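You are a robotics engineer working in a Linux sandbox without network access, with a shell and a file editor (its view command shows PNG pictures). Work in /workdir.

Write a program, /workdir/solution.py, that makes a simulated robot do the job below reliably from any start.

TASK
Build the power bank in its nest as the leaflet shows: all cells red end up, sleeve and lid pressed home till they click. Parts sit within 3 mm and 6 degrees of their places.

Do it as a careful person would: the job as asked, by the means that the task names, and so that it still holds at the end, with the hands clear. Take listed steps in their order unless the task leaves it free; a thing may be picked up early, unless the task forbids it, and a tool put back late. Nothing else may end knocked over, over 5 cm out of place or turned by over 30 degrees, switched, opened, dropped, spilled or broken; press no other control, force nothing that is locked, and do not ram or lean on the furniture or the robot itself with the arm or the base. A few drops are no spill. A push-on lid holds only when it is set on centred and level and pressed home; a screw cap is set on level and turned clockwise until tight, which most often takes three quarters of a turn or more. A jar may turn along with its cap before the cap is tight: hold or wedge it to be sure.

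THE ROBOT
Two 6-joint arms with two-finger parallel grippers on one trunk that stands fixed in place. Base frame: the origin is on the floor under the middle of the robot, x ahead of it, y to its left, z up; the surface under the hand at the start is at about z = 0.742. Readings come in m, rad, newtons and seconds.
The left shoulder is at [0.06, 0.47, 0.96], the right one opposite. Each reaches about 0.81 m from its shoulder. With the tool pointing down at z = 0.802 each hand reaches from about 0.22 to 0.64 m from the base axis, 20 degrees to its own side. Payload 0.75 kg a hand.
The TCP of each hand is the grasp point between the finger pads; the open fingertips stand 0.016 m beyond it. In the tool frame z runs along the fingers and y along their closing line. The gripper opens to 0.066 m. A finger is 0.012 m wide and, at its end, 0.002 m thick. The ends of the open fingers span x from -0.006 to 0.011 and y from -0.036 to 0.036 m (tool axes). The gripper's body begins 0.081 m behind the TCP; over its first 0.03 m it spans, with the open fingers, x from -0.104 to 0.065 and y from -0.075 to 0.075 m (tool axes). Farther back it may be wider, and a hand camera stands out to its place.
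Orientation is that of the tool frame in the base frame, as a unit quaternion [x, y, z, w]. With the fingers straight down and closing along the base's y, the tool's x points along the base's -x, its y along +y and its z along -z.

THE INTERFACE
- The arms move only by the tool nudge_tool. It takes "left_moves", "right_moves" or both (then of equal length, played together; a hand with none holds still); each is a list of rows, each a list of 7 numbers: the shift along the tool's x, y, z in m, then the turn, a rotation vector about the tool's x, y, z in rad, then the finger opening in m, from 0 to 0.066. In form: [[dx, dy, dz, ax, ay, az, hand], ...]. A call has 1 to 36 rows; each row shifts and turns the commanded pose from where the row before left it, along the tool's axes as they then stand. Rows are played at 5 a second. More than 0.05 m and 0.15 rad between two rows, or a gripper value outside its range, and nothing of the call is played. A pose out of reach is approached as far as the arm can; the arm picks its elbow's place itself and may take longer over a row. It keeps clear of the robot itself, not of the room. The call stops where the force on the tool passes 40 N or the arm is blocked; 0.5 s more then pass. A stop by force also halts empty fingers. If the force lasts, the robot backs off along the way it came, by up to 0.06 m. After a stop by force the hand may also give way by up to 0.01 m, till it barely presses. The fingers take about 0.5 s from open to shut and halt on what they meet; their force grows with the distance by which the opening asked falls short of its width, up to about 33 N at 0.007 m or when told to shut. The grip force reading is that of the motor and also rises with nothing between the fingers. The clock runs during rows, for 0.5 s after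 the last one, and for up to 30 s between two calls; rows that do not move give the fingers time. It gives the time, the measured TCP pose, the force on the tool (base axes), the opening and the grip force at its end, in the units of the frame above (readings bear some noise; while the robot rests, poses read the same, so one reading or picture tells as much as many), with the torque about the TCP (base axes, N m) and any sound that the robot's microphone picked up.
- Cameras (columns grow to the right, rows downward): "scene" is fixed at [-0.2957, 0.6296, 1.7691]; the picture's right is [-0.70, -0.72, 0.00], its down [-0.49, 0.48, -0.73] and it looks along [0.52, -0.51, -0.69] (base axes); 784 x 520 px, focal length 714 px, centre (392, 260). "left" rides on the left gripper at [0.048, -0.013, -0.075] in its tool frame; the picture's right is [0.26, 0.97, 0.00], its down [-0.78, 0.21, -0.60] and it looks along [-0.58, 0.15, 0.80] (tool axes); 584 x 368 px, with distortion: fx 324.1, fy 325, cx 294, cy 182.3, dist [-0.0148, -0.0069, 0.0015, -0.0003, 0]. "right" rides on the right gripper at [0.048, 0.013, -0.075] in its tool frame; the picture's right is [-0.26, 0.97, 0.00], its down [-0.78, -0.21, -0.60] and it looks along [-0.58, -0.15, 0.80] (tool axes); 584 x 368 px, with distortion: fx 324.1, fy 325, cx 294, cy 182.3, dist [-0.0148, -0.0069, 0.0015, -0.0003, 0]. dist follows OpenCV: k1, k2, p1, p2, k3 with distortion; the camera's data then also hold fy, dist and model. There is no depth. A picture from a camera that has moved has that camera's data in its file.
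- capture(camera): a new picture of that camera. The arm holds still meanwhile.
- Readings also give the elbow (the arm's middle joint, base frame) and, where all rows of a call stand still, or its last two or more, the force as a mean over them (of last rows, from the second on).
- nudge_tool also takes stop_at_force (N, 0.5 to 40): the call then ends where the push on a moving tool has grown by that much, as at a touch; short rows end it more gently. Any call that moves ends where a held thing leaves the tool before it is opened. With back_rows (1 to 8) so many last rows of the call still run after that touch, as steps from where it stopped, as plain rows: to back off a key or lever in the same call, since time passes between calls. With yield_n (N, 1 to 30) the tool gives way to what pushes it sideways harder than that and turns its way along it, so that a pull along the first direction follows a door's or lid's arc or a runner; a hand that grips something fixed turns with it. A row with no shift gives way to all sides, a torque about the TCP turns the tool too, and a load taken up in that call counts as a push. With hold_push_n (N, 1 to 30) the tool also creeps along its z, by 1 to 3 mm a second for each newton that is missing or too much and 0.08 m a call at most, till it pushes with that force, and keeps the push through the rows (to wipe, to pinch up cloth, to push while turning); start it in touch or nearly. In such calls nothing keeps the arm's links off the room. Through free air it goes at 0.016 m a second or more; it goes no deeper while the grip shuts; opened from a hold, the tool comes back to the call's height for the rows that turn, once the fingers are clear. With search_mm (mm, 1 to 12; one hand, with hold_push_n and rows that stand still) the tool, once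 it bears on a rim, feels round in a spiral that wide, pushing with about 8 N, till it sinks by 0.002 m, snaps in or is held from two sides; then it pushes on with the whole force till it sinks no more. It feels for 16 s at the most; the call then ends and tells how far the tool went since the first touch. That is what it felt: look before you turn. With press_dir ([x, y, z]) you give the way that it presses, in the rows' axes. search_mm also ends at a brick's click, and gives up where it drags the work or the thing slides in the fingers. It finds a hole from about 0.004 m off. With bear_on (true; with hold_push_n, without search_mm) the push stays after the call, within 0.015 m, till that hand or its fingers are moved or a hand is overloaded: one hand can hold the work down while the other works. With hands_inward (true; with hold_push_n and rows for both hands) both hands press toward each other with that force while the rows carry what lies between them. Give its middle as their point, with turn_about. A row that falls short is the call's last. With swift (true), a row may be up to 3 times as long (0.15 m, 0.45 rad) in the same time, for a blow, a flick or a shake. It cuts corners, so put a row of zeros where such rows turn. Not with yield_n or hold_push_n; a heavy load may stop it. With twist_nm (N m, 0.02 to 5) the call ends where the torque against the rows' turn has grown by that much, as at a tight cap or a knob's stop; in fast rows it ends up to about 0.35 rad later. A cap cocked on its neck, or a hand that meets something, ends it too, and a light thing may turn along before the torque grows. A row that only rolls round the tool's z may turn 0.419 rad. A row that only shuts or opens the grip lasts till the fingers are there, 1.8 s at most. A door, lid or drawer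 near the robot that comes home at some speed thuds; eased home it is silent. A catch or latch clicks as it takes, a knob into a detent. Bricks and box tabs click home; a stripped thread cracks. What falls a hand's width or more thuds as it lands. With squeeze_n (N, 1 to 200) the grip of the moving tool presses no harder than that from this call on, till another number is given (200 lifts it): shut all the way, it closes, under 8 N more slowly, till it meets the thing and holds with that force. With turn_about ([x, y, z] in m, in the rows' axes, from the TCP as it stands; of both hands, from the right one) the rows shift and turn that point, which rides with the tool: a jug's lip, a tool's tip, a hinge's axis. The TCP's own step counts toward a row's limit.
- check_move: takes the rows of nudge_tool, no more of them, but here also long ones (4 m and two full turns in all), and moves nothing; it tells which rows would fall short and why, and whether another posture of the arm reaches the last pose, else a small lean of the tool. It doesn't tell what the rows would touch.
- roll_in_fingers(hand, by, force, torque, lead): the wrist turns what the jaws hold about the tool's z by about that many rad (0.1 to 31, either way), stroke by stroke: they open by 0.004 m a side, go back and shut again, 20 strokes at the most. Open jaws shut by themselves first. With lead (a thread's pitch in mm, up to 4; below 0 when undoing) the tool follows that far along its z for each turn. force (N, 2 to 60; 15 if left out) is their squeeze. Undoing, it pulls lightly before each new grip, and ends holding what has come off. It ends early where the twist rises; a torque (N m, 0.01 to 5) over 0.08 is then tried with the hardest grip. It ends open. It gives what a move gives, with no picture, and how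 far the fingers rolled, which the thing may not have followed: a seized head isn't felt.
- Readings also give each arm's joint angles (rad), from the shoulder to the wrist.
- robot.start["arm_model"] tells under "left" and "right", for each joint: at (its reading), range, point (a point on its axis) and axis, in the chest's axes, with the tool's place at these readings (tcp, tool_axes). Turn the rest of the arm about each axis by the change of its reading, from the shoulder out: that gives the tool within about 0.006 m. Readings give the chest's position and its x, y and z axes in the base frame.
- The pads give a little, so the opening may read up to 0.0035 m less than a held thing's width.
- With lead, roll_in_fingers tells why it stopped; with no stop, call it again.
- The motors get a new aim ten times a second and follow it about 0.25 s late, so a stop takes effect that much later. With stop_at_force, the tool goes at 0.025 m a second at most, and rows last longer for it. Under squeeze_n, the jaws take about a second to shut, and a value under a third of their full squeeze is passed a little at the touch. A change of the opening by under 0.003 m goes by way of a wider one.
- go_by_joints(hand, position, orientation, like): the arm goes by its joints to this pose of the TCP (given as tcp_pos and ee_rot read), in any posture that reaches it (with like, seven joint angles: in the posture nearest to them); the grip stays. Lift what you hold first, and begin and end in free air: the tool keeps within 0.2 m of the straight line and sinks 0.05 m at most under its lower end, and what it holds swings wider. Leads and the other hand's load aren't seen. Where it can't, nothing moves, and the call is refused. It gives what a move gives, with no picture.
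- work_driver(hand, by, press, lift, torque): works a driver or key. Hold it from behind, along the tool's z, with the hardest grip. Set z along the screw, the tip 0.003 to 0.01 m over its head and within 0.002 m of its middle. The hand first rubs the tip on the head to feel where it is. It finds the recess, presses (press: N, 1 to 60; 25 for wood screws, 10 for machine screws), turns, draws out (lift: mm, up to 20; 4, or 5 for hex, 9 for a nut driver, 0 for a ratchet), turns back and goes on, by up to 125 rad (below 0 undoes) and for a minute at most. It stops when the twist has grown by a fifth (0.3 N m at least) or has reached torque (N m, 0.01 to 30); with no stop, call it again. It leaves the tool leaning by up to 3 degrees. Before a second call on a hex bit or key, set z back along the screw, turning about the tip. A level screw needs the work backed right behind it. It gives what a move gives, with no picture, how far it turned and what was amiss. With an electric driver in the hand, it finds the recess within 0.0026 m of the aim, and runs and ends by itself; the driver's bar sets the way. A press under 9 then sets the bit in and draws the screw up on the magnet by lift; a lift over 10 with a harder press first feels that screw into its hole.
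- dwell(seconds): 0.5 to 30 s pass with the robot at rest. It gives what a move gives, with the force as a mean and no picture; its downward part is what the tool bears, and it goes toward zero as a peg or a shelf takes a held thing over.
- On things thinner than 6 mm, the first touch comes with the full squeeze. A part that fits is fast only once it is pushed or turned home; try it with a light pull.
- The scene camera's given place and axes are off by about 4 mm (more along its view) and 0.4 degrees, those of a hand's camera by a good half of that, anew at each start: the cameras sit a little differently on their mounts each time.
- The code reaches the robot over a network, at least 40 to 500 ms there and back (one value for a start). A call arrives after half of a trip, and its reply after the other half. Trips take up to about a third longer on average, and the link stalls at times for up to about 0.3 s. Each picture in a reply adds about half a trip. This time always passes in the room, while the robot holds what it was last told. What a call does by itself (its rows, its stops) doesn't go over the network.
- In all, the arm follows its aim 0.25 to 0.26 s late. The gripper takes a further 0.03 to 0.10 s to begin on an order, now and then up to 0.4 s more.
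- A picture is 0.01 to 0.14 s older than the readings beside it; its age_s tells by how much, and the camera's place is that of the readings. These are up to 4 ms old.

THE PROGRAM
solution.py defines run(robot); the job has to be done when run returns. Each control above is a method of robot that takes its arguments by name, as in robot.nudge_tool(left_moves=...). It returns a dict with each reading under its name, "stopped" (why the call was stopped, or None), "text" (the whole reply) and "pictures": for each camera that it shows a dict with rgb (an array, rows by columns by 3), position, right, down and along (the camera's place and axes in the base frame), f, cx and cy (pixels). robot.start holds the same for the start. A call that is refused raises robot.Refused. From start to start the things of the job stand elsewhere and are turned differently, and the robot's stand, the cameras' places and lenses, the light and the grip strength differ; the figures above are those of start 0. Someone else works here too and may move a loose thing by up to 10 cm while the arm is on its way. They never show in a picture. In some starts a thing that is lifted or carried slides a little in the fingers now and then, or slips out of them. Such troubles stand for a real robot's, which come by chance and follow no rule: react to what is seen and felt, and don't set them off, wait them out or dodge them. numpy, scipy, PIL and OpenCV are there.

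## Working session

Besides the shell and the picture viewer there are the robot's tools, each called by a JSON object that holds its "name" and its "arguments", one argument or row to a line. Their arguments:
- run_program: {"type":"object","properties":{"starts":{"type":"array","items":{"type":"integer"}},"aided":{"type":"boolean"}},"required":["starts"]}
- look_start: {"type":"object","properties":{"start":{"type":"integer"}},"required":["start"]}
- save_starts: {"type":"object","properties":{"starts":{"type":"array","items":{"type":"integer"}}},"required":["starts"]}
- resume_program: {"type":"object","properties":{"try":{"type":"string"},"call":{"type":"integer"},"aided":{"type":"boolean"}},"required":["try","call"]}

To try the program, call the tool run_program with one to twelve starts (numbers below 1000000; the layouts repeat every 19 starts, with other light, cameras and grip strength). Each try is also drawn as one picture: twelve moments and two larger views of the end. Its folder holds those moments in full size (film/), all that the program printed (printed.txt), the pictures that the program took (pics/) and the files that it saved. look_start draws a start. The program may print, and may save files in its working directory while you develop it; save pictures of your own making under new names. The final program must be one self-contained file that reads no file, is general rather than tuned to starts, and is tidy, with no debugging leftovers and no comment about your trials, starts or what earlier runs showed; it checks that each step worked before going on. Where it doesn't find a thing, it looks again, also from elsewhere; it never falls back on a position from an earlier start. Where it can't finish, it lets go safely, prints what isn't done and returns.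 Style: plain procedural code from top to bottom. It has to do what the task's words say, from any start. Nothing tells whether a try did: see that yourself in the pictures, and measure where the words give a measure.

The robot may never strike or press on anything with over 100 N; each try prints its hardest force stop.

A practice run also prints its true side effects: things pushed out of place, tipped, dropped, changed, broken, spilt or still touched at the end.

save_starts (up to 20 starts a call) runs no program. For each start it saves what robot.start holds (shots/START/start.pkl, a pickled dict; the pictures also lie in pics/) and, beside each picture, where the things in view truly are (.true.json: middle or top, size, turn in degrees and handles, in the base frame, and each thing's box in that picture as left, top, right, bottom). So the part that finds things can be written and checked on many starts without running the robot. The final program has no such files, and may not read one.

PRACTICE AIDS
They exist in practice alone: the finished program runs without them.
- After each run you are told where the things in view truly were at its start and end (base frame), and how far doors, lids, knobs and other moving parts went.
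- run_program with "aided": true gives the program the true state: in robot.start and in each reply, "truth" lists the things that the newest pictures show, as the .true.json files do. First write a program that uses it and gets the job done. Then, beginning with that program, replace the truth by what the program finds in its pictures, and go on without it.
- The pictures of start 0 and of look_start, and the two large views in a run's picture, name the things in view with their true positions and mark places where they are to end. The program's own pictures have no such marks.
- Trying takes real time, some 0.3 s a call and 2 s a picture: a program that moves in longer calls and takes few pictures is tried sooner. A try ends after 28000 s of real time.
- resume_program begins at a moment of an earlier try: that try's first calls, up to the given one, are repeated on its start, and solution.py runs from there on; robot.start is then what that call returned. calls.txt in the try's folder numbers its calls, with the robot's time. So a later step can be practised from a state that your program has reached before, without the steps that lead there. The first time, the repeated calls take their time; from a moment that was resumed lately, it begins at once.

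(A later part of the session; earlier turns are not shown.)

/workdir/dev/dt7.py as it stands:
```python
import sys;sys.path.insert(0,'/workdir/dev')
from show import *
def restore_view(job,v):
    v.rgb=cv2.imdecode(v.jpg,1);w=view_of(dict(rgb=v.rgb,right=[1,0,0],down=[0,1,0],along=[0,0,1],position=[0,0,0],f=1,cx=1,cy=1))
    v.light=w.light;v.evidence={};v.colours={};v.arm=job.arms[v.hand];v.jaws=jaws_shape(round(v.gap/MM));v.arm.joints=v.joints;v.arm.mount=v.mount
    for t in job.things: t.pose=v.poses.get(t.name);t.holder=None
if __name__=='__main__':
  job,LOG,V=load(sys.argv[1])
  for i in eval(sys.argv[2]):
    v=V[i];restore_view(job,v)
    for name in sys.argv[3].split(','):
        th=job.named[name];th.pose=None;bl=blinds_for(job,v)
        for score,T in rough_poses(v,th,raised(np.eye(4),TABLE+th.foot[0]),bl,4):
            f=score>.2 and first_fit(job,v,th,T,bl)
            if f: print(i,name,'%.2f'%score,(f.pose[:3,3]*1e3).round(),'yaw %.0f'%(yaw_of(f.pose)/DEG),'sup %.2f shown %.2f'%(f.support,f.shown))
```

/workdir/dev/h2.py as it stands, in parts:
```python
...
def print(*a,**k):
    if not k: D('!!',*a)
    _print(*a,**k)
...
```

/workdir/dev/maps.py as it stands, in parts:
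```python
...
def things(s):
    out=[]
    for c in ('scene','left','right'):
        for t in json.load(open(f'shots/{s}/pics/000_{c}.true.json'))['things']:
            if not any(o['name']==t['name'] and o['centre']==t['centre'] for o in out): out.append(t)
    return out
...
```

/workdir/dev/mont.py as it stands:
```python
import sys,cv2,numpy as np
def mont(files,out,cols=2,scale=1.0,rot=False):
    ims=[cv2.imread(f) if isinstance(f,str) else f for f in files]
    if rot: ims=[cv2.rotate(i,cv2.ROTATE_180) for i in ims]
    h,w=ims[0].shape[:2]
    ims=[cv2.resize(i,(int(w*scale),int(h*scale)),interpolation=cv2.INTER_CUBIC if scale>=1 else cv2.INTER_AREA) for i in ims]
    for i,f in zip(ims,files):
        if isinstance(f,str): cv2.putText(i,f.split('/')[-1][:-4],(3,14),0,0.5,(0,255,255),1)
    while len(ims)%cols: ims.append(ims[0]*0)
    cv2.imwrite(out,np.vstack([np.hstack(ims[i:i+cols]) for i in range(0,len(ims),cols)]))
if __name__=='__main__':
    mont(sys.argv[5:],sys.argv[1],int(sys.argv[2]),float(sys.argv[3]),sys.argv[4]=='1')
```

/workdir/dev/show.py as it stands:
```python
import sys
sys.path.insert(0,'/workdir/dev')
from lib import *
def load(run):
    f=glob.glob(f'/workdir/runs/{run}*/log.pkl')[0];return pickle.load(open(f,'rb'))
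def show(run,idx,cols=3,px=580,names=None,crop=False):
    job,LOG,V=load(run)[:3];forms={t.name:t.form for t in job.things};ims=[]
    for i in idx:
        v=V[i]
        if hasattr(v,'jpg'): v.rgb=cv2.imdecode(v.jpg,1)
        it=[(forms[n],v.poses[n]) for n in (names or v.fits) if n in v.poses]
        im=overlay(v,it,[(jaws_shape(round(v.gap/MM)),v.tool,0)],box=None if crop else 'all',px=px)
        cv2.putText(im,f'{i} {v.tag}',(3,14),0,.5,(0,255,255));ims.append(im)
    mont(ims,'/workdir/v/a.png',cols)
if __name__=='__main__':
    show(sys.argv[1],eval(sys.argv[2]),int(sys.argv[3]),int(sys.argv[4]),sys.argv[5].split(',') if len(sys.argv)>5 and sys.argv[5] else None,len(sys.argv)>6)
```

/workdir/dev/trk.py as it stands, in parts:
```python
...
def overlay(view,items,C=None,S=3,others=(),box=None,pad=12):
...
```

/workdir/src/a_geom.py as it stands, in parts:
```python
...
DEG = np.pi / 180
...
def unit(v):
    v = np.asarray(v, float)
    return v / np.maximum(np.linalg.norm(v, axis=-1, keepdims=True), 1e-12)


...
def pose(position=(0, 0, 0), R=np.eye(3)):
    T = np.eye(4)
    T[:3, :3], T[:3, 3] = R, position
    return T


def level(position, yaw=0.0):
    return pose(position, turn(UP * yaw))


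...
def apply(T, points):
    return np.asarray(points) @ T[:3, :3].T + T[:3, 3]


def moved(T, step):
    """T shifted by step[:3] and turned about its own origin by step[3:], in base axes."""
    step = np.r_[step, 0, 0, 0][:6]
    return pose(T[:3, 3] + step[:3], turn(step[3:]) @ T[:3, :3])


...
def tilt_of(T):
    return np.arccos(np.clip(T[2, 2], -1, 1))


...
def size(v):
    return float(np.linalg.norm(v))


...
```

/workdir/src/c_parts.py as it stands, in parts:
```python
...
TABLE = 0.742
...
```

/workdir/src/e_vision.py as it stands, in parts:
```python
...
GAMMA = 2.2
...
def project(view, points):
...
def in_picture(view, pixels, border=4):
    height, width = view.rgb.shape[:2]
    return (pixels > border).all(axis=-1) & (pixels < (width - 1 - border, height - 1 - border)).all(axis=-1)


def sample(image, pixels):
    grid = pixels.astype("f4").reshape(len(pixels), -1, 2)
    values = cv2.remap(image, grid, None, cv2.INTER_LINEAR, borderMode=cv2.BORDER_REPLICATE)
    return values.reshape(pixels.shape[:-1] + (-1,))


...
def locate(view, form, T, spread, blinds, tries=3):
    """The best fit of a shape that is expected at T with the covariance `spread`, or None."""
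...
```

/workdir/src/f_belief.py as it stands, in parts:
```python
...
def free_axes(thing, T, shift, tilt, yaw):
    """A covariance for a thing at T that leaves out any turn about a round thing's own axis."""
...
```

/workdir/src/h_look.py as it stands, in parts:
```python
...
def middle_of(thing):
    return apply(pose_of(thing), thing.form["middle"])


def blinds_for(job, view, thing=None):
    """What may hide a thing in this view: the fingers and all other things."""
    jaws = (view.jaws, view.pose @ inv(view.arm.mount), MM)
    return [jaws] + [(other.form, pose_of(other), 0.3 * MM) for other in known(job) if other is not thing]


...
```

```bash
cd /workdir && python dev/show.py 029_start3 "[27,28,29,37,39,41]" 3 440; cp v/a.png v/b.png; grep -v "^\[[0-9]*\]        " runs/029_start3/dbg.txt | sed -n '95,125p' | cut -c1-150; sed -n '/^\[71\]/,/^\[81\]/p' runs/029_start3/dbg.txt | cut -c1-100; awk '/== green/{c++} c>=2' runs/029_start8/dbg.txt | cut -c1-150 | head -64
```

```text
[105]   way cell 1  aside  left cost 16.4 final False tilt 10 camup True tip 3.9 0.0 38.7 lift 0 to 438.1 256.3 751.1 t 0.9
[105]   way cell 2  aside  left cost 18.1 final False tilt 20 camup False tip -3.6 1.0 49.4 lift 0 to 442.5 240.0 751.1 t 1.1
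[105]   way cell 3  aside  None t 1.1
[105]   way cell 6  aside  right cost 17.8 final False tilt 30 camup False tip -3.3 -0.9 58.0 lift 0 to 426.3 -208.1 751.1 t 1.0
[105] == cell 1 at 612.0 340.0 747.4 yaw -2 tilt 89 left final False t 261
[107]   look39l: stand 0.98/0.2/2.1 cage? 0.94/0.1/2.0 cell 1 0.65/1.0/1.2 cell 3 0.67/0.7/8.0 cell 5 0.91/0.2/2.1
[107] !! Setback: the cell is not where it was.
[108]   face 612.8 339.1 745.5 cell 1 left
[109]   look40l: nest 0.82/0.2/0.7 stand 0.98/0.9/0.5 cap 0.61/1.0/0.1 cell 1 0.85/1.0/3.3 cell 2 0.57/0.7/0.4 cell 3 0.58/1.0/2.3 cell 4 0.78/0.8/0.5
[109]   way cell 1  aside  left cost 6.2 final True tilt 60 camup False tip -3.5 0.0 36.0 lift 0 to 400.0 270.0 742.0 t 0.8
[109]   way cell 2  aside  left cost 19.5 final False tilt 30 camup False tip -3.3 0.9 58.0 lift 0 to 458.1 246.3 751.1 t 0.9
[109]   way cell 3  aside  None t 1.0
[109]   way cell 6  aside  right cost 18.3 final False tilt 30 camup True tip -3.3 -0.9 58.0 lift 0 to 438.1 -196.2 751.1 t 0.9
[109] == cell 1 at 612.2 339.4 747.9 yaw 177 tilt 91 left final True t 275
[111]   look41l: stand? 0.97/0.1/0.2 cell 1 0.87/1.0/1.6 cell 3 0.50/0.5/1.6
[114]   look42l: stand? 1.00/0.0/0.1 cell 1 0.78/1.0/0.3 cell 3 0.62/0.6/0.5
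[114] !! Setback: the cell is not where it was.
[115]   face 612.7 341.0 748.0 cell 1 left
[116]   look43l: cell 1 0.82/1.0/4.3 cell 3? 0.40/0.1/0.1
[116]   way cell 1  aside  left cost 16.5 final False tilt 20 camup False tip 3.8 0.0 57.4 lift 0 to 458.1 246.3 751.1 t 0.8
[116]   way cell 2  aside  left cost 22.1 final False tilt 20 camup False tip -3.6 1.0 39.4 lift 0 to 458.1 246.3 751.1 t 0.9
[116]   way cell 3  aside  None t 0.9
[116]   way cell 6  aside  right cost 21.4 final False tilt 20 camup True tip -3.6 -1.0 49.4 lift 0 to 393.8 -151.9 751.1 t 0.9
[116] == cell 1 at 614.7 340.9 746.1 yaw -4 tilt 87 left final False t 295
[118]   look44l: cell 1 0.95/0.4/2.8
[121]   look45l: cell 1 0.96/0.5/2.7 cell 3? 0.59/0.1/0.1
[130]   look46l: cell 1 0.87/0.4/0.7
[130]   held 0.2 0.1 -0.9 0.1 0.6 -0.1 gap 0.0171
[130]   way cell 1 held aside  left cost 15.0 final False tilt 21 camup False tip 3.9 -0.2 57.9 lift 0 to 458.1 246.3 751.1 t 0.9
[132]   look47l: cell 1 0.87/0.4/2.1
[135]   look48l: cell 1 0.90/0.4/2.9
[71]   look27r: nest 0.84/0.8/0.0 stand? 1.00/0.1/0.0 lid 0.93/0.8/0.0 cap 0.79/0.4/0.0 cell 2 0.85/
[71]        1.8 0.8 -24.4 p -1.2 s 8.0 F 3.2 0.3 -16.0
[72]        3.6 1.2 -12.5 p -4.9 s 0.0 F -4.1 -6.5 -12.0
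[73]        1.9 0.5 -11.0 p -6.4 s 5.5 F -4.9 -6.8 -16.9
[74]        0.9 2.0 -4.2 p -7.6 s 0.0 F -2.9 -7.5 -18.3
[75]        -0.5 0.3 -5.1 p -6.7 s 2.6 F 2.3 -5.8 -19.8
[76]        -0.2 0.8 -2.6 p -6.7 s 2.5 F 3.3 -6.2 -18.1
[77]        -0.6 0.2 -0.7 p -6.1 s 1.2 F 4.6 -5.1 -18.3
[81]   look28r: cell 6? 0.21/0.4/0.0
[134] == green at 455.7 -6.3 759.4 yaw -90 tilt 5 right final True t 250
[137]   look34r: nest 0.91/0.7/0.3 lid 0.86/0.8/0.5 green 0.96/1.0/0.4 sleeve? 0.99/0.1/0.2 cell 2 0.84/0.2/0.7
[140]   look35r: nest 0.85/0.6/0.1 lid 0.81/0.6/0.1 green 0.95/1.0/0.1
[140]        -2.1 -1.6 -20.2 p -2.4 s 8.0 F 1.8 -1.7 -16.1
[141]        -0.7 -0.9 -12.1 p -2.5 s 6.1 F 2.2 -7.7 -4.4
[142]        -0.2 -0.2 -6.4 p -2.3 s 3.2 F 2.5 -4.5 -10.5
[143]        0.3 -0.1 -4.1 p -1.4 s 2.5 F 2.6 -2.6 -11.4
[144]        0.7 -0.1 -1.3 p -1.7 s 1.8 F 1.9 -2.4 -12.9
[145]        1.4 0.6 1.4 p -2.6 s -0.0 F -2.0 -2.6 -15.1
[146]        1.4 0.6 1.4 p -2.6 s -0.0 F -2.6 1.2 -22.7
[149] !! Setback: the green is not in the fingers.
[151]   face 456.0 -6.6 759.4 green right
[152]   look36r: nest 0.94/0.7/0.0 lid 0.80/0.4/0.3 green 0.98/0.7/3.1 cell 5 0.84/1.0/0.3
[152]   way green  seat  left cost 10.1 final True tilt 25 camup True tip -8.0 0.0 0.5 lift 13 to 455.9 -4.5 756.5 t 2.0
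[152] == green at 455.3 -4.7 757.1 yaw -90 tilt 0 left final True t 288
[155]   look37l: nest 0.92/0.7/0.1 stand? 1.00/0.1/0.0 cage? 0.92/0.1/0.1 lid 0.86/0.5/0.3 green 0.97/1.0/1.3 cell 5 0.94/0.5/0.5
[158]   look38l: nest 0.87/0.5/0.1 lid 1.00/0.4/0.1 green 0.97/0.9/0.2 cell 5 0.99/0.2/0.2
[158]        2.2 -2.4 -10.8 p -4.6 s 0.0 F 2.1 -7.7 -10.6
[159]        -0.6 1.1 -9.9 p -5.6 s 4.9 F -1.7 -9.9 -10.5
[160]        -2.2 1.9 -8.5 p -2.1 s 0.0 F 2.8 -5.5 -7.5
[161]        -0.8 0.6 -6.2 p -4.4 s 3.1 F 2.9 -12.7 -0.3
[162]        -0.8 0.1 -4.4 p -3.2 s 2.5 F 1.9 -9.3 -3.4
[163]        -1.0 0.5 -3.1 p -2.0 s 2.5 F -1.9 -8.7 -0.3
[164]        -1.1 0.7 -2.6 p 0.0 s 0.0 F -2.2 -6.3 1.6
[165]        -1.2 0.6 -2.0 p -0.7 s 0.0 F -4.3 -12.1 9.3
[166]        -0.9 0.5 -2.0 p -0.7 s 2.5 F -4.8 -13.3 10.6
[167]        -0.8 0.4 -2.1 p 1.8 s 2.5 F -5.4 -9.4 11.6
[168]        -0.8 0.4 -2.2 p 4.4 s 2.5 F -6.1 -4.4 9.7
[169]        -0.7 0.4 -2.2 p 6.8 s 1.2 F -6.9 -0.9 10.4
[170]        -0.7 0.3 -2.2 p 8.0 s 0.0 F -6.9 0.6 12.0
[171] !! Setback: the fingers do not get round the green.
[173]   face 456.2 -4.0 756.5 green left
[174]   look39l: nest 0.91/0.8/0.1 stand? 1.00/0.1/0.2 lid? 0.98/0.1/0.1 green 0.98/0.7/0.8 sleeve? 0.86/0.1/0.1 cell 5 0.72/1.0/0.6
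[174]   way green  seat  left cost 10.7 final True tilt 21 camup True tip -8.0 0.0 0.2 lift 13 to 455.7 -4.3 756.5 t 1.6
[174] == green at 455.4 -4.1 756.4 yaw -91 tilt 0 left final True t 331
[176]   look40l: nest 0.92/0.7/0.1 stand 0.99/0.2/0.4 cage? 1.00/0.1/0.1 lid 0.91/0.5/0.1 green 0.97/1.0/0.2 cell 5 0.95/0.6/0.6
[179]   look41l: nest 0.87/0.5/0.1 stand? 0.99/0.1/0.1 lid 0.99/0.4/0.1 green 0.96/0.9/0.1 cell 5 0.97/0.3/0.1
[179]        1.1 -1.3 -13.5 p -1.4 s 6.7 F -4.0 -3.0 -10.1
[180]        1.0 -1.2 -3.7 p -4.3 s 0.0 F -4.7 -10.5 -5.1
[181]        0.9 -1.0 -3.2 p -4.8 s 0.0 F -4.8 -8.4 -11.2
[182]        0.0 -0.3 -2.6 p -5.4 s 2.5 F -5.7 -7.7 -14.9
[183]        -1.1 1.1 -2.3 p -3.2 s 0.0 F -5.6 -8.8 -5.1
[184]        -1.1 1.1 -2.3 p -3.2 s 0.0 F -5.6 -12.9 3.3
[185]        -1.3 1.2 -1.7 p -3.9 s 0.0 F -5.7 -19.0 12.2
[186]        -0.5 0.5 -1.6 p -4.0 s 2.1 F -6.2 -21.5 15.9
[187]        -0.4 0.1 -1.6 p -2.0 s 2.1 F -5.8 -15.9 12.0
[188]        -0.5 0.1 -1.3 p -0.2 s 1.8 F -5.6 -11.3 9.1
[189]        -0.6 0.2 -1.3 p 1.6 s 1.8 F -6.0 -9.1 11.1
[190]        -0.8 0.3 -1.1 p 3.1 s 1.6 F -6.4 -6.0 10.0
[191]        -1.0 0.6 -1.1 p 4.7 s 1.6 F -6.7 -3.7 10.5
[192]        -1.0 0.7 -1.0 p 6.1 s 0.0 F -6.6 -1.9 11.6
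[195] !! Setback: the green is not in the fingers.
[199]   face 455.2 -4.0 756.4 green right
[200]   look42r: nest 0.78/0.7/0.1 stand 0.99/0.8/0.3 cage 0.92/0.5/0.6 lid 0.97/0.4/0.4 green 0.94/0.9/9.2 cell 1 0.73/0.7/0.4 cell 2? 0.81/0.1/0.1 c
[200]   way green  seat  None t 5.5
[200]   way green  seat  None t 5.8
[200]   way green  seat free None t 4.2
[200] !! Setback: no way is found to take the green to its place.
[200]   way green  seat  None t 5.6
[200]   way green  seat  None t 5.5
[200]   way green  seat free None t 4.2
[200] !! Setback: no way is found to take the green to its place.
[200]   way green  seat  None t 5.5
[200]   way green  seat  None t 5.3
```

View /workdir/v/b.png

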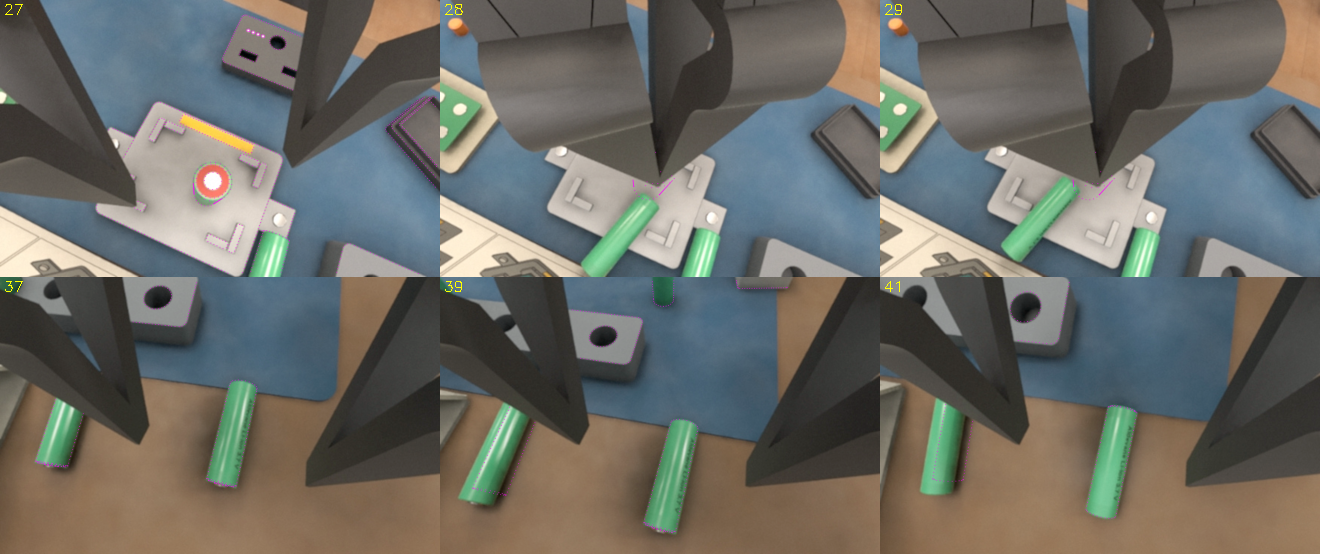

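```bash
cd /workdir && cat > dev/cu.py <<'E'
import sys;sys.path.insert(0,'/workdir/dev')
from show import *
ims=[]
for run,i,name in eval(sys.argv[1]):
    job,LOG,V=load(run);v=V[i];v.rgb=cv2.imdecode(v.jpg,1);t=job.named[name]
    im=overlay(v,[(t.form,v.poses[name])],px=int(sys.argv[3]),pad=14);cv2.putText(im,f'{i} {name}',(3,14),0,.5,(0,255,255));ims.append(im)
mont(ims,'/workdir/v/a.png',int(sys.argv[2]))
E
python dev/cu.py "[('029_start3',i,'cell 1') for i in (24,25,37,38,40,43)]+[('029_start3',i,'cell 2') for i in (15,16)]+[('029_start8',i,'green') for i in (27,29,30,31)]" 4 320
```

```text
(no output)
```

View /workdir/v/a.png

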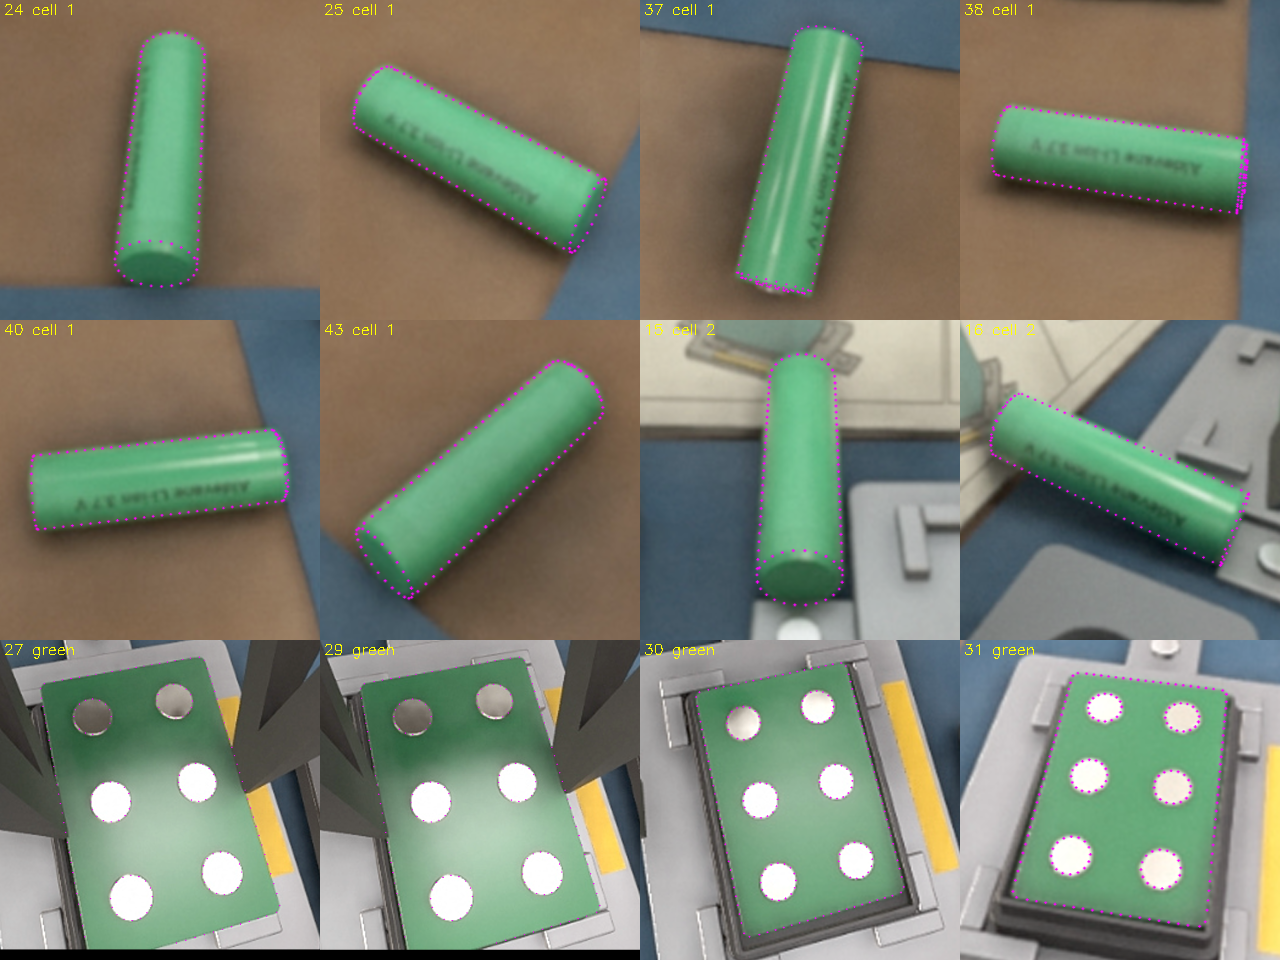

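```bash
cd /workdir && cat > dev/dt8.py <<'E'
import sys;sys.path.insert(0,'/workdir/dev')
from dt7 import *
rng=np.random.default_rng(0)
def matte(v,k):
    w=Record(**vars(v));w.evidence={}
    lin=(((np.arange(256)+.5)/256)**GAMMA).astype('f4')[v.rgb]/v.tint**GAMMA
    lin=lin-k*lin.min(axis=2,keepdims=True)+0.01
    w.light=cv2.GaussianBlur(lin.astype('f4'),(0,0),.6);w.rgb=(np.clip(lin,0,1)**(1/GAMMA)*255).astype('u1');return w
R={}
for run in ('029_start3','029_start7'):
  job,LOG,V=load(run)
  for i,v in enumerate(V):
    names=[n for n,f in v.fits.items() if n.startswith('cell') and f and f[1]>.3 and n in v.poses]
    if not names: continue
    restore_view(job,v);ws=[v,matte(v,.7),matte(v,1)]
    for n in names:
        t=job.named[n];T=t.pose
        if size(T[:3,3]-v.pose[:3,3])>.35: continue
        kind_=('held' if n in v.held else 'lying' if tilt_of(T)>.5 else 'built' if size((T[:3,3]-job.named['nest'].pose[:3,3])[:2])<.04 else 'up')
        if len(R.get(kind_,[]))>45: continue
        bl=blinds_for(job,v,t);sp=free_axes(t,T,(3,3,2),2,3);row=[]
        for w in ws:
            f=locate(w,t.form,T,sp,bl)
            if not f: row+=[np.nan]*3;continue
            # best wrong fit: start displaced
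            wrong=0
            for k in range(4):
                d=np.cross(T[:3,2],unit(T[:3,3]-v.pose[:3,3]));d=unit(d)*(.005,-.005,.009,-.009)[k]
                g=locate(w,t.form,moved(f.pose,d),sp*.3,bl)
                if g and size((g.pose-f.pose)[:3,3])>.003: wrong=max(wrong,g.support)
            ray=unit(T[:3,3]-v.pose[:3,3]);e=apply(f.pose,t.form['middle'])-middle_of(t)
            row+=[f.support,wrong,e@ray*1e3]
        R.setdefault(kind_,[]).append(row)
for k,r in R.items():
    r=np.array(r);print(k,len(r));print(np.nanpercentile(r,[5,25,50,75,95],axis=0))
E
python dev/dt8.py
```

```text
up 46
[[ 0.58  0.13 -4.32  0.76  0.1  -2.54  0.7   0.15 -3.9 ]
 [ 0.79  0.25 -1.49  0.82  0.23 -1.04  0.8   0.25 -1.35]
 [ 0.86  0.31 -0.44  0.86  0.3  -0.16  0.86  0.32 -0.04]
 [ 0.89  0.36  0.53  0.91  0.35  0.76  0.9   0.4   0.63]
 [ 0.93  0.63  1.17  0.95  0.6   1.79  0.95  0.65  1.99]]
lying 46
[[ 0.57  0.28 -2.16  0.53  0.22 -0.8   0.44  0.23 -2.39]
 [ 0.7   0.38 -0.6   0.67  0.33 -0.    0.65  0.35  0.17]
 [ 0.81  0.46 -0.03  0.81  0.44  0.51  0.79  0.47  0.68]
 [ 0.87  0.59  0.55  0.88  0.56  1.92  0.86  0.54  2.53]
 [ 0.95  0.8   1.68  0.92  0.71  6.81  0.91  0.69  8.5 ]]
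built 11
[[ 0.71  0.27 -1.56  0.76  0.21 -2.47  0.78  0.24 -2.59]
 [ 0.85  0.32 -0.45  0.89  0.25 -1.37  0.81  0.31 -2.06]
 [ 0.88  0.37 -0.17  0.9   0.36 -0.55  0.88  0.41 -0.44]
 [ 0.92  0.4   0.08  0.93  0.42 -0.29  0.89  0.53  0.1 ]
 [ 0.97  0.45  0.21  0.94  0.54  0.53  0.92  0.85  0.92]]
held 46
[[ 0.62  0.25 -0.71  0.64  0.21 -0.7   0.5   0.2  -7.34]
 [ 0.82  0.31 -0.1   0.83  0.28 -0.54  0.68  0.26 -0.32]
 [ 0.88  0.36 -0.04  0.88  0.34 -0.18  0.83  0.35  0.13]
 [ 0.9   0.4   0.03  0.9   0.42  0.14  0.88  0.44  0.31]
 [ 0.93  0.54  0.3   0.93  0.53  0.89  0.92  0.54  2.31]]
```

```bash
cd /workdir && sed -n '116,124p' runs/029_start8/calls.txt | cut -c1-260; grep -c . runs/029_start5/dbg.txt; grep "face" runs/029_start5/dbg.txt | tail -400 | awk '{print $3,$4,$7}' | uniq -c | tail -30 | head -12; for r in 023_start2 023_start4 029_start0 029_start1 029_start5 029_start7 029_start8; do grep -A400 "== green" runs/$r/dbg.txt | grep -m2 "  at \|sits" | tr '\n' ' '; echo; done
```

```text
116 202.1 s capture
117 203.4 s nudge_tool
118 203.9 s capture
119 205.5 s nudge_tool
120 207.2 s nudge_tool
121 208.6 s nudge_tool
122 211.1 s nudge_tool
123 212.2 s nudge_tool
124 212.6 s capture
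1355
    400 630.0 -100.0 None
[108]   at -0.3 0.8 9.1 -0.1 -0.1 0.2 lift 0.013000000000000001 p -2.3 [112]   sits False -6.1 7.7 5.5 -0.1 0.5 6.7 
[241]   at 0.0 -0.2 7.5 -0.2 -0.0 -0.0 lift 0.013000000000000001 p -4.6 [245]   sits True 0.1 -0.0 -0.9 -0.9 -0.0 0.7 
[118]   at -0.2 -0.3 12.6 -0.7 0.4 0.4 lift 0.013000000000000001 p -6.2 [124]   sits True 2.1 -0.1 -0.6 -1.1 0.1 -0.0 
[125]   at -0.3 0.1 13.0 -0.1 0.0 -0.3 lift 0.013000000000000001 p 0.4 [131]   sits True 0.1 -1.4 -0.0 0.6 -0.1 0.1 
[121]   at 0.4 0.6 8.9 0.1 0.2 0.1 lift 0.013000000000000001 p -4.7 [127]   sits True -0.9 0.8 -1.7 -0.7 -0.5 0.3 
[193]   at -0.3 -0.1 10.9 -0.7 0.2 0.2 lift 0.013000000000000001 p -6.0 [199]   sits True -0.4 -0.2 -0.5 -0.6 -0.2 -0.0 
[118]   at -0.3 -0.3 12.9 0.5 1.2 0.3 lift 0.013000000000000001 p -6.0 [124]   sits False 0.2 -2.2 2.1 -4.3 0.3 1.1 
```

```bash
cd /workdir && grep -n "Setback" runs/029_start7/dbg.txt; awk '/== cell 6/{c++} c==1' runs/029_start7/dbg.txt | cut -c1-130 | grep -v "^.....        .* F" | head -50
```

```text
487:[563] !! Setback: the cell does not go into its place.
595:[684] !! Setback: the cell does not go into its place.
[415] == cell 6 at 355.8 107.0 774.5 yaw 21 tilt 0 left final True t 539
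[417]   look77l: nest 0.96/0.2/0.0 stand 0.99/0.4/0.4 cell 3 0.85/0.5/0.6 cell 6 0.95/1.0/2.7
[420]   look78l: nest? 0.86/0.1/0.0 stand 0.98/0.3/0.2 cell 3? 0.90/0.1/0.1 cell 6 0.85/1.0/0.3
[429]   look79l: cell 6 0.87/0.9/1.6
[429]   held 1.2 0.1 -1.0 0.4 0.8 -0.3 gap 0.017
[429]   way cell 6 held seat  left cost 6.2 final True tilt 19 camup True tip -0.9 -1.0 50.9 lift 18 to 439.6 0.7 759.4 t 0.3
[431]   look80l: cell 6 0.89/0.9/5.0 nest 0.92/0.5/0.0 cage 0.71/0.6/0.3
[434]   look81l: cell 6 0.89/0.9/0.7 nest 0.86/0.4/0.0 cage 0.66/0.4/0.2
[439]   look82l: cell 6 0.89/0.9/0.1 nest 0.87/0.4/0.0 cage 0.73/0.3/0.1
[442]        0.2 0.5 -32.7 p -2.3 s 6.3  3.0 -13.8 8.1
[443]        -1.3 1.5 -32.5 p 3.7 s 0.3  4.1 -7.6 15.1
[444]        -1.6 2.0 -32.4 p 3.9 s 0.1  4.0 -5.9 11.9
[445]        -1.7 2.1 -32.5 p 4.0 s 0.0  4.4 -6.8 12.5
[449]   look83l: cell 6 0.89/0.9/0.2 nest 0.85/0.5/0.0 cage 0.66/0.3/0.1
[457]   look84l: cell 6 0.89/0.9/0.0 nest 0.88/0.4/0.0 cage 0.70/0.3/0.1
[461]        0.4 0.6 -32.7 p -7.9 s 7.3  -4.7 -21.1 4.2
[462]        -1.1 2.0 -32.3 p -1.1 s 5.1  3.7 -10.9 5.6
[463]        -1.4 2.6 -32.2 p 3.9 s 0.1  3.7 -5.5 11.4
[464]        -1.5 2.5 -32.3 p 4.0 s 0.0  4.5 -5.6 10.3
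[465]        -1.2 1.9 -32.1 p 3.8 s 0.2  4.3 -8.4 14.6
[469]   look85l: cell 6 0.90/0.9/0.1 nest 0.87/0.4/0.1 cage 0.68/0.3/0.1
[479]   look86l: cell 6 0.88/0.9/0.2 nest 0.87/0.5/0.0 cage 0.71/0.3/0.1
[495]        1.1 0.0 -33.2 p -8.3 s 2.5  2.8 -20.9 2.7
[496]        0.5 0.7 -32.7 p -6.3 s 7.4  4.0 -16.1 -0.5
[497]        -1.8 1.8 -32.4 p 0.7 s 3.3  4.5 -8.5 6.6
[498]        -2.0 2.3 -32.3 p 3.8 s 0.2  -0.1 -8.0 14.3
[499]        -2.0 2.4 -32.4 p 4.1 s -0.1  -1.9 -5.1 9.2
[500]        -2.0 2.5 -32.5 p 4.1 s -0.1  -2.2 -10.2 18.3
[504]   look87l: cell 6 0.88/0.9/0.3 nest 0.89/0.4/0.0 cage 0.66/0.3/0.0
[509]   look88l: cell 6 0.88/0.9/0.0 nest 0.89/0.4/0.0 cage 0.66/0.4/0.0
[515]        -0.0 -0.6 -33.8 p -7.2 s 2.5  -6.9 -5.7 -21.5
[516]        -0.4 -0.1 -32.9 p -5.6 s 7.4  -6.5 -5.0 -17.8
[517]        -2.2 2.5 -32.7 p 1.6 s 2.4  -6.2 1.2 -7.5
[518]        -2.9 3.7 -32.3 p 3.6 s 0.4  -4.0 -2.3 3.3
[519]        -2.8 3.9 -32.4 p 4.0 s 0.0  -4.0 -4.8 8.4
[520]        -2.5 3.4 -32.3 p 3.9 s 0.1  -4.4 -4.8 7.1
[524]   look89l: cell 6 0.90/0.9/0.0 nest 0.87/0.4/0.1 cage 0.64/0.5/0.1
[531]   look90l: cell 6 0.89/0.9/0.0 nest 0.86/0.4/0.0 cage? 0.56/0.4/0.0
[536]        -0.2 0.4 -34.6 p -4.2 s 2.5  -3.6 -17.4 9.7
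[537]        0.1 0.6 -32.5 p -3.9 s 7.2  -3.0 -16.3 8.4
[538]        -1.6 1.9 -31.9 p 2.6 s 1.4  3.8 -7.7 11.5
[539]        -1.9 2.7 -31.9 p 4.0 s 0.0  3.4 -6.8 13.0
[540]        -1.8 2.7 -32.0 p 4.0 s 0.0  3.3 -11.0 20.6
[541]        -1.6 2.7 -32.0 p 4.0 s 0.0  3.0 -10.2 19.2
[545]   look91l: cell 6 0.89/0.9/0.4 nest 0.87/0.4/0.0 cage 0.61/0.3/0.1
[550]   look92l: cell 6 0.89/0.9/0.0 nest 0.87/0.4/0.0 cage 0.71/0.3/0.0
[555]        -0.2 -0.1 -33.8 p -4.8 s 2.5  0.3 -11.4 -3.3
[556]        -0.7 0.2 -33.4 p -2.7 s 2.5  -0.2 -9.0 -1.1
[557]        -1.3 0.4 -32.5 p -1.1 s 5.1  -1.8 -8.1 1.7
[558]        -2.1 1.3 -32.1 p 3.5 s 0.5  -0.4 -5.1 9.4
```

```bash
cd /workdir && python dev/show.py 029_start7 "[79,80,82,92]" 2 640; grep -v "^\[[0-9]*\]        " runs/029_start7/dbg.txt | sed -n '/^\[563\]/,/^\[760\]/p' | cut -c1-130 | grep -v look | head -20
```

```text
[563] !! Setback: the cell does not go into its place.
[565]   way cell 6 held seat  left cost 6.7 final True tilt 24 camup True tip -2.0 -1.6 50.4 lift 18 to 440.2 0.7 759.7 t 0.3
[565] == cell 6 at 438.5 0.6 895.4 yaw 150 tilt 2 left final True t 690
[684] !! Setback: the cell does not go into its place.
[686]   way cell 6 held aside  left cost 0.7 final True tilt 24 camup True tip -2.2 -1.6 49.9 lift 0 to 340.0 270.0 742.0 t 0.1
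[686] == cell 6 at 435.8 1.4 895.9 yaw 149 tilt 2 left final True t 798
[698]   at 0.0 -0.2 -0.6 -0.5 -0.3 -0.4 lift 0.0 p 2.5
[705]   way cell 3  seat  left cost 7.4 final True tilt 30 camup True tip 1.7 1.0 52.5 lift 18 to 440.1 -0.8 759.5 t 0.9
[705]   way cell 6  seat  left cost 7.3 final True tilt 30 camup True tip -1.7 -1.0 52.5 lift 18 to 440.1 -0.8 759.5 t 1.1
[705] == cell 6 at 340.2 273.8 773.4 yaw -121 tilt 1 left final True t 819
[720]   held -0.2 0.1 -1.1 0.4 0.6 -0.3 gap 0.0168
[720]   way cell 6 held seat  left cost 7.0 final True tilt 29 camup True tip -2.7 -1.9 51.7 lift 18 to 440.1 -1.0 759.5 t 0.3
[737]   at -0.4 -0.5 18.0 -1.2 0.1 -0.3 lift 0.018000000000000002 p -1.3
[743]   sits True 0.1 1.0 -3.8 1.2 0.0 0.0
[743]   way cell 3  seat  left cost 7.9 final True tilt 21 camup True tip 1.2 0.7 52.2 lift 22 to 462.1 -1.9 759.5 t 1.5
[743] == cell 3 at 469.5 200.5 778.7 yaw 10 tilt 1 left final True t 861
[757]   held -0.0 0.5 -1.2 -0.2 0.5 -0.3 gap 0.0168
[757]   way cell 3 held seat  left cost 8.0 final True tilt 20 camup True tip 1.9 1.3 51.1 lift 22 to 462.1 -1.9 759.5 t 0.2
[782]   at -1.3 1.8 20.7 0.3 0.3 -0.6 lift 0.022 p -7.0
[788]   sits True -2.1 2.1 -4.6 1.5 1.2 -0.0
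```

View /workdir/v/a.png

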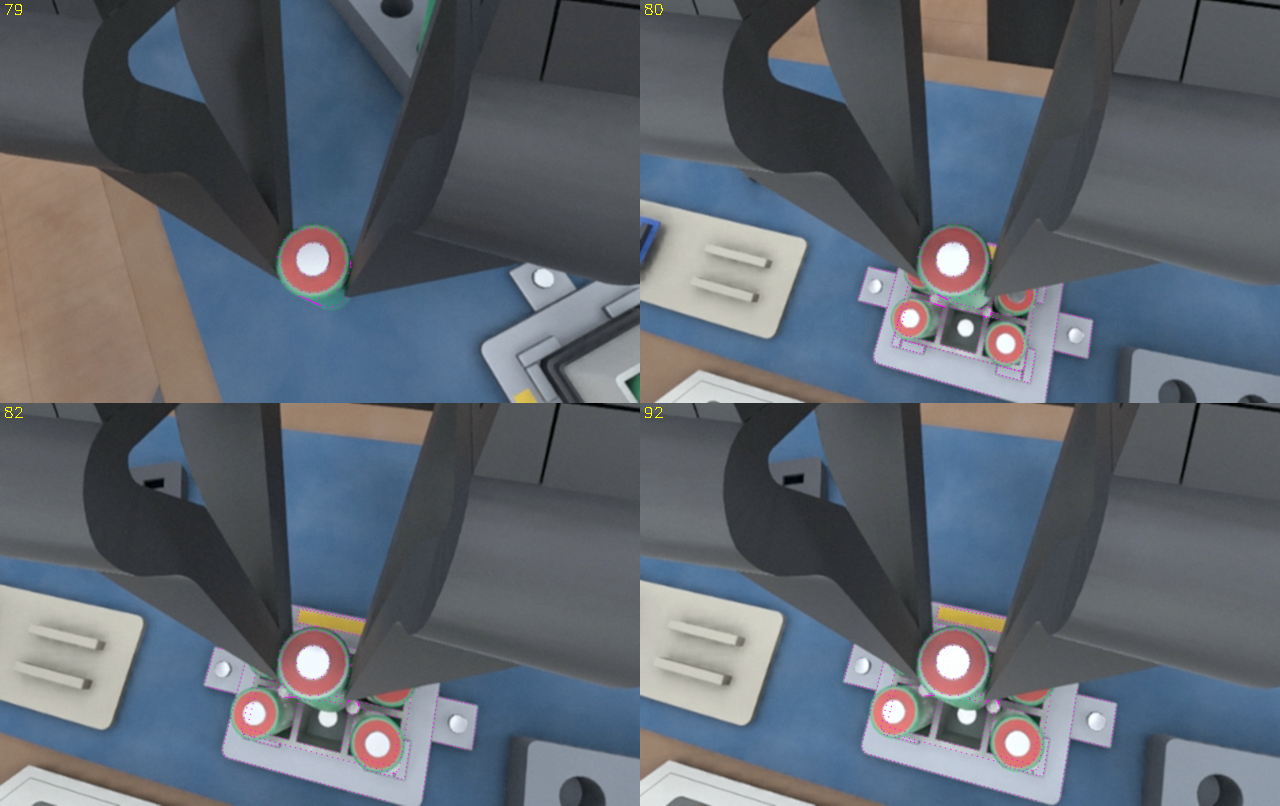

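```bash
cd /workdir && python - <<'E'
import sys;sys.path.insert(0,'dev')
from maps import things
print([t for t in things(1) if t['name']=='board rest'])
E
cat > dev/rest1.py <<'E'
import sys;sys.path.insert(0,'/workdir/dev')
from show import *
job,LOG,V=load('029_start5');ims=[]
T=level((.374+.004,-.342-.004,TABLE),-83*DEG)
for i,v in enumerate(V):
    if i<100: continue
    v.rgb=cv2.imdecode(v.jpg,1)
    P=apply(T,np.array([[x,y,0] for x in(-.15,.15) for y in(-.04,.04)]))
    if in_picture(v,project(v,P)).all() and len(ims)<2:
        xs=np.arange(-.17,.17,.00027);ys=np.arange(-.055,.055,.00027)
        G=np.stack(np.meshgrid(xs,ys,indexing='xy')+(0*np.ones((len(ys),len(xs)))+(.003,.013)[len(ims)],),-1)
        im=sample(v.rgb,project(v,apply(T,G)))[...,::-1].copy()
        for k in range(-16,17,2): cv2.putText(im,f'|{k*10}',(int((k*.01+.17)/.00027),12),0,.35,(0,255,255))
        for k in range(-5,6): cv2.putText(im,f'_{k*10}',(0,int((k*.01+.055)/.00027)),0,.35,(0,255,255))
        ims.append(im);print(i)
cv2.imwrite('/workdir/v/a.png',np.vstack(ims))
E
python dev/rest1.py
```

```text
[{'name': 'board rest', 'centre': [0.411, -0.35, 0.748], 'size': [0.29, 0.07, 0.013], 'yaw': -92.0, 'tilt': 0, 'foot_top_z': [0.742, 0.755], 'box': [414, 179, 553, 247]}]
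123
133
```

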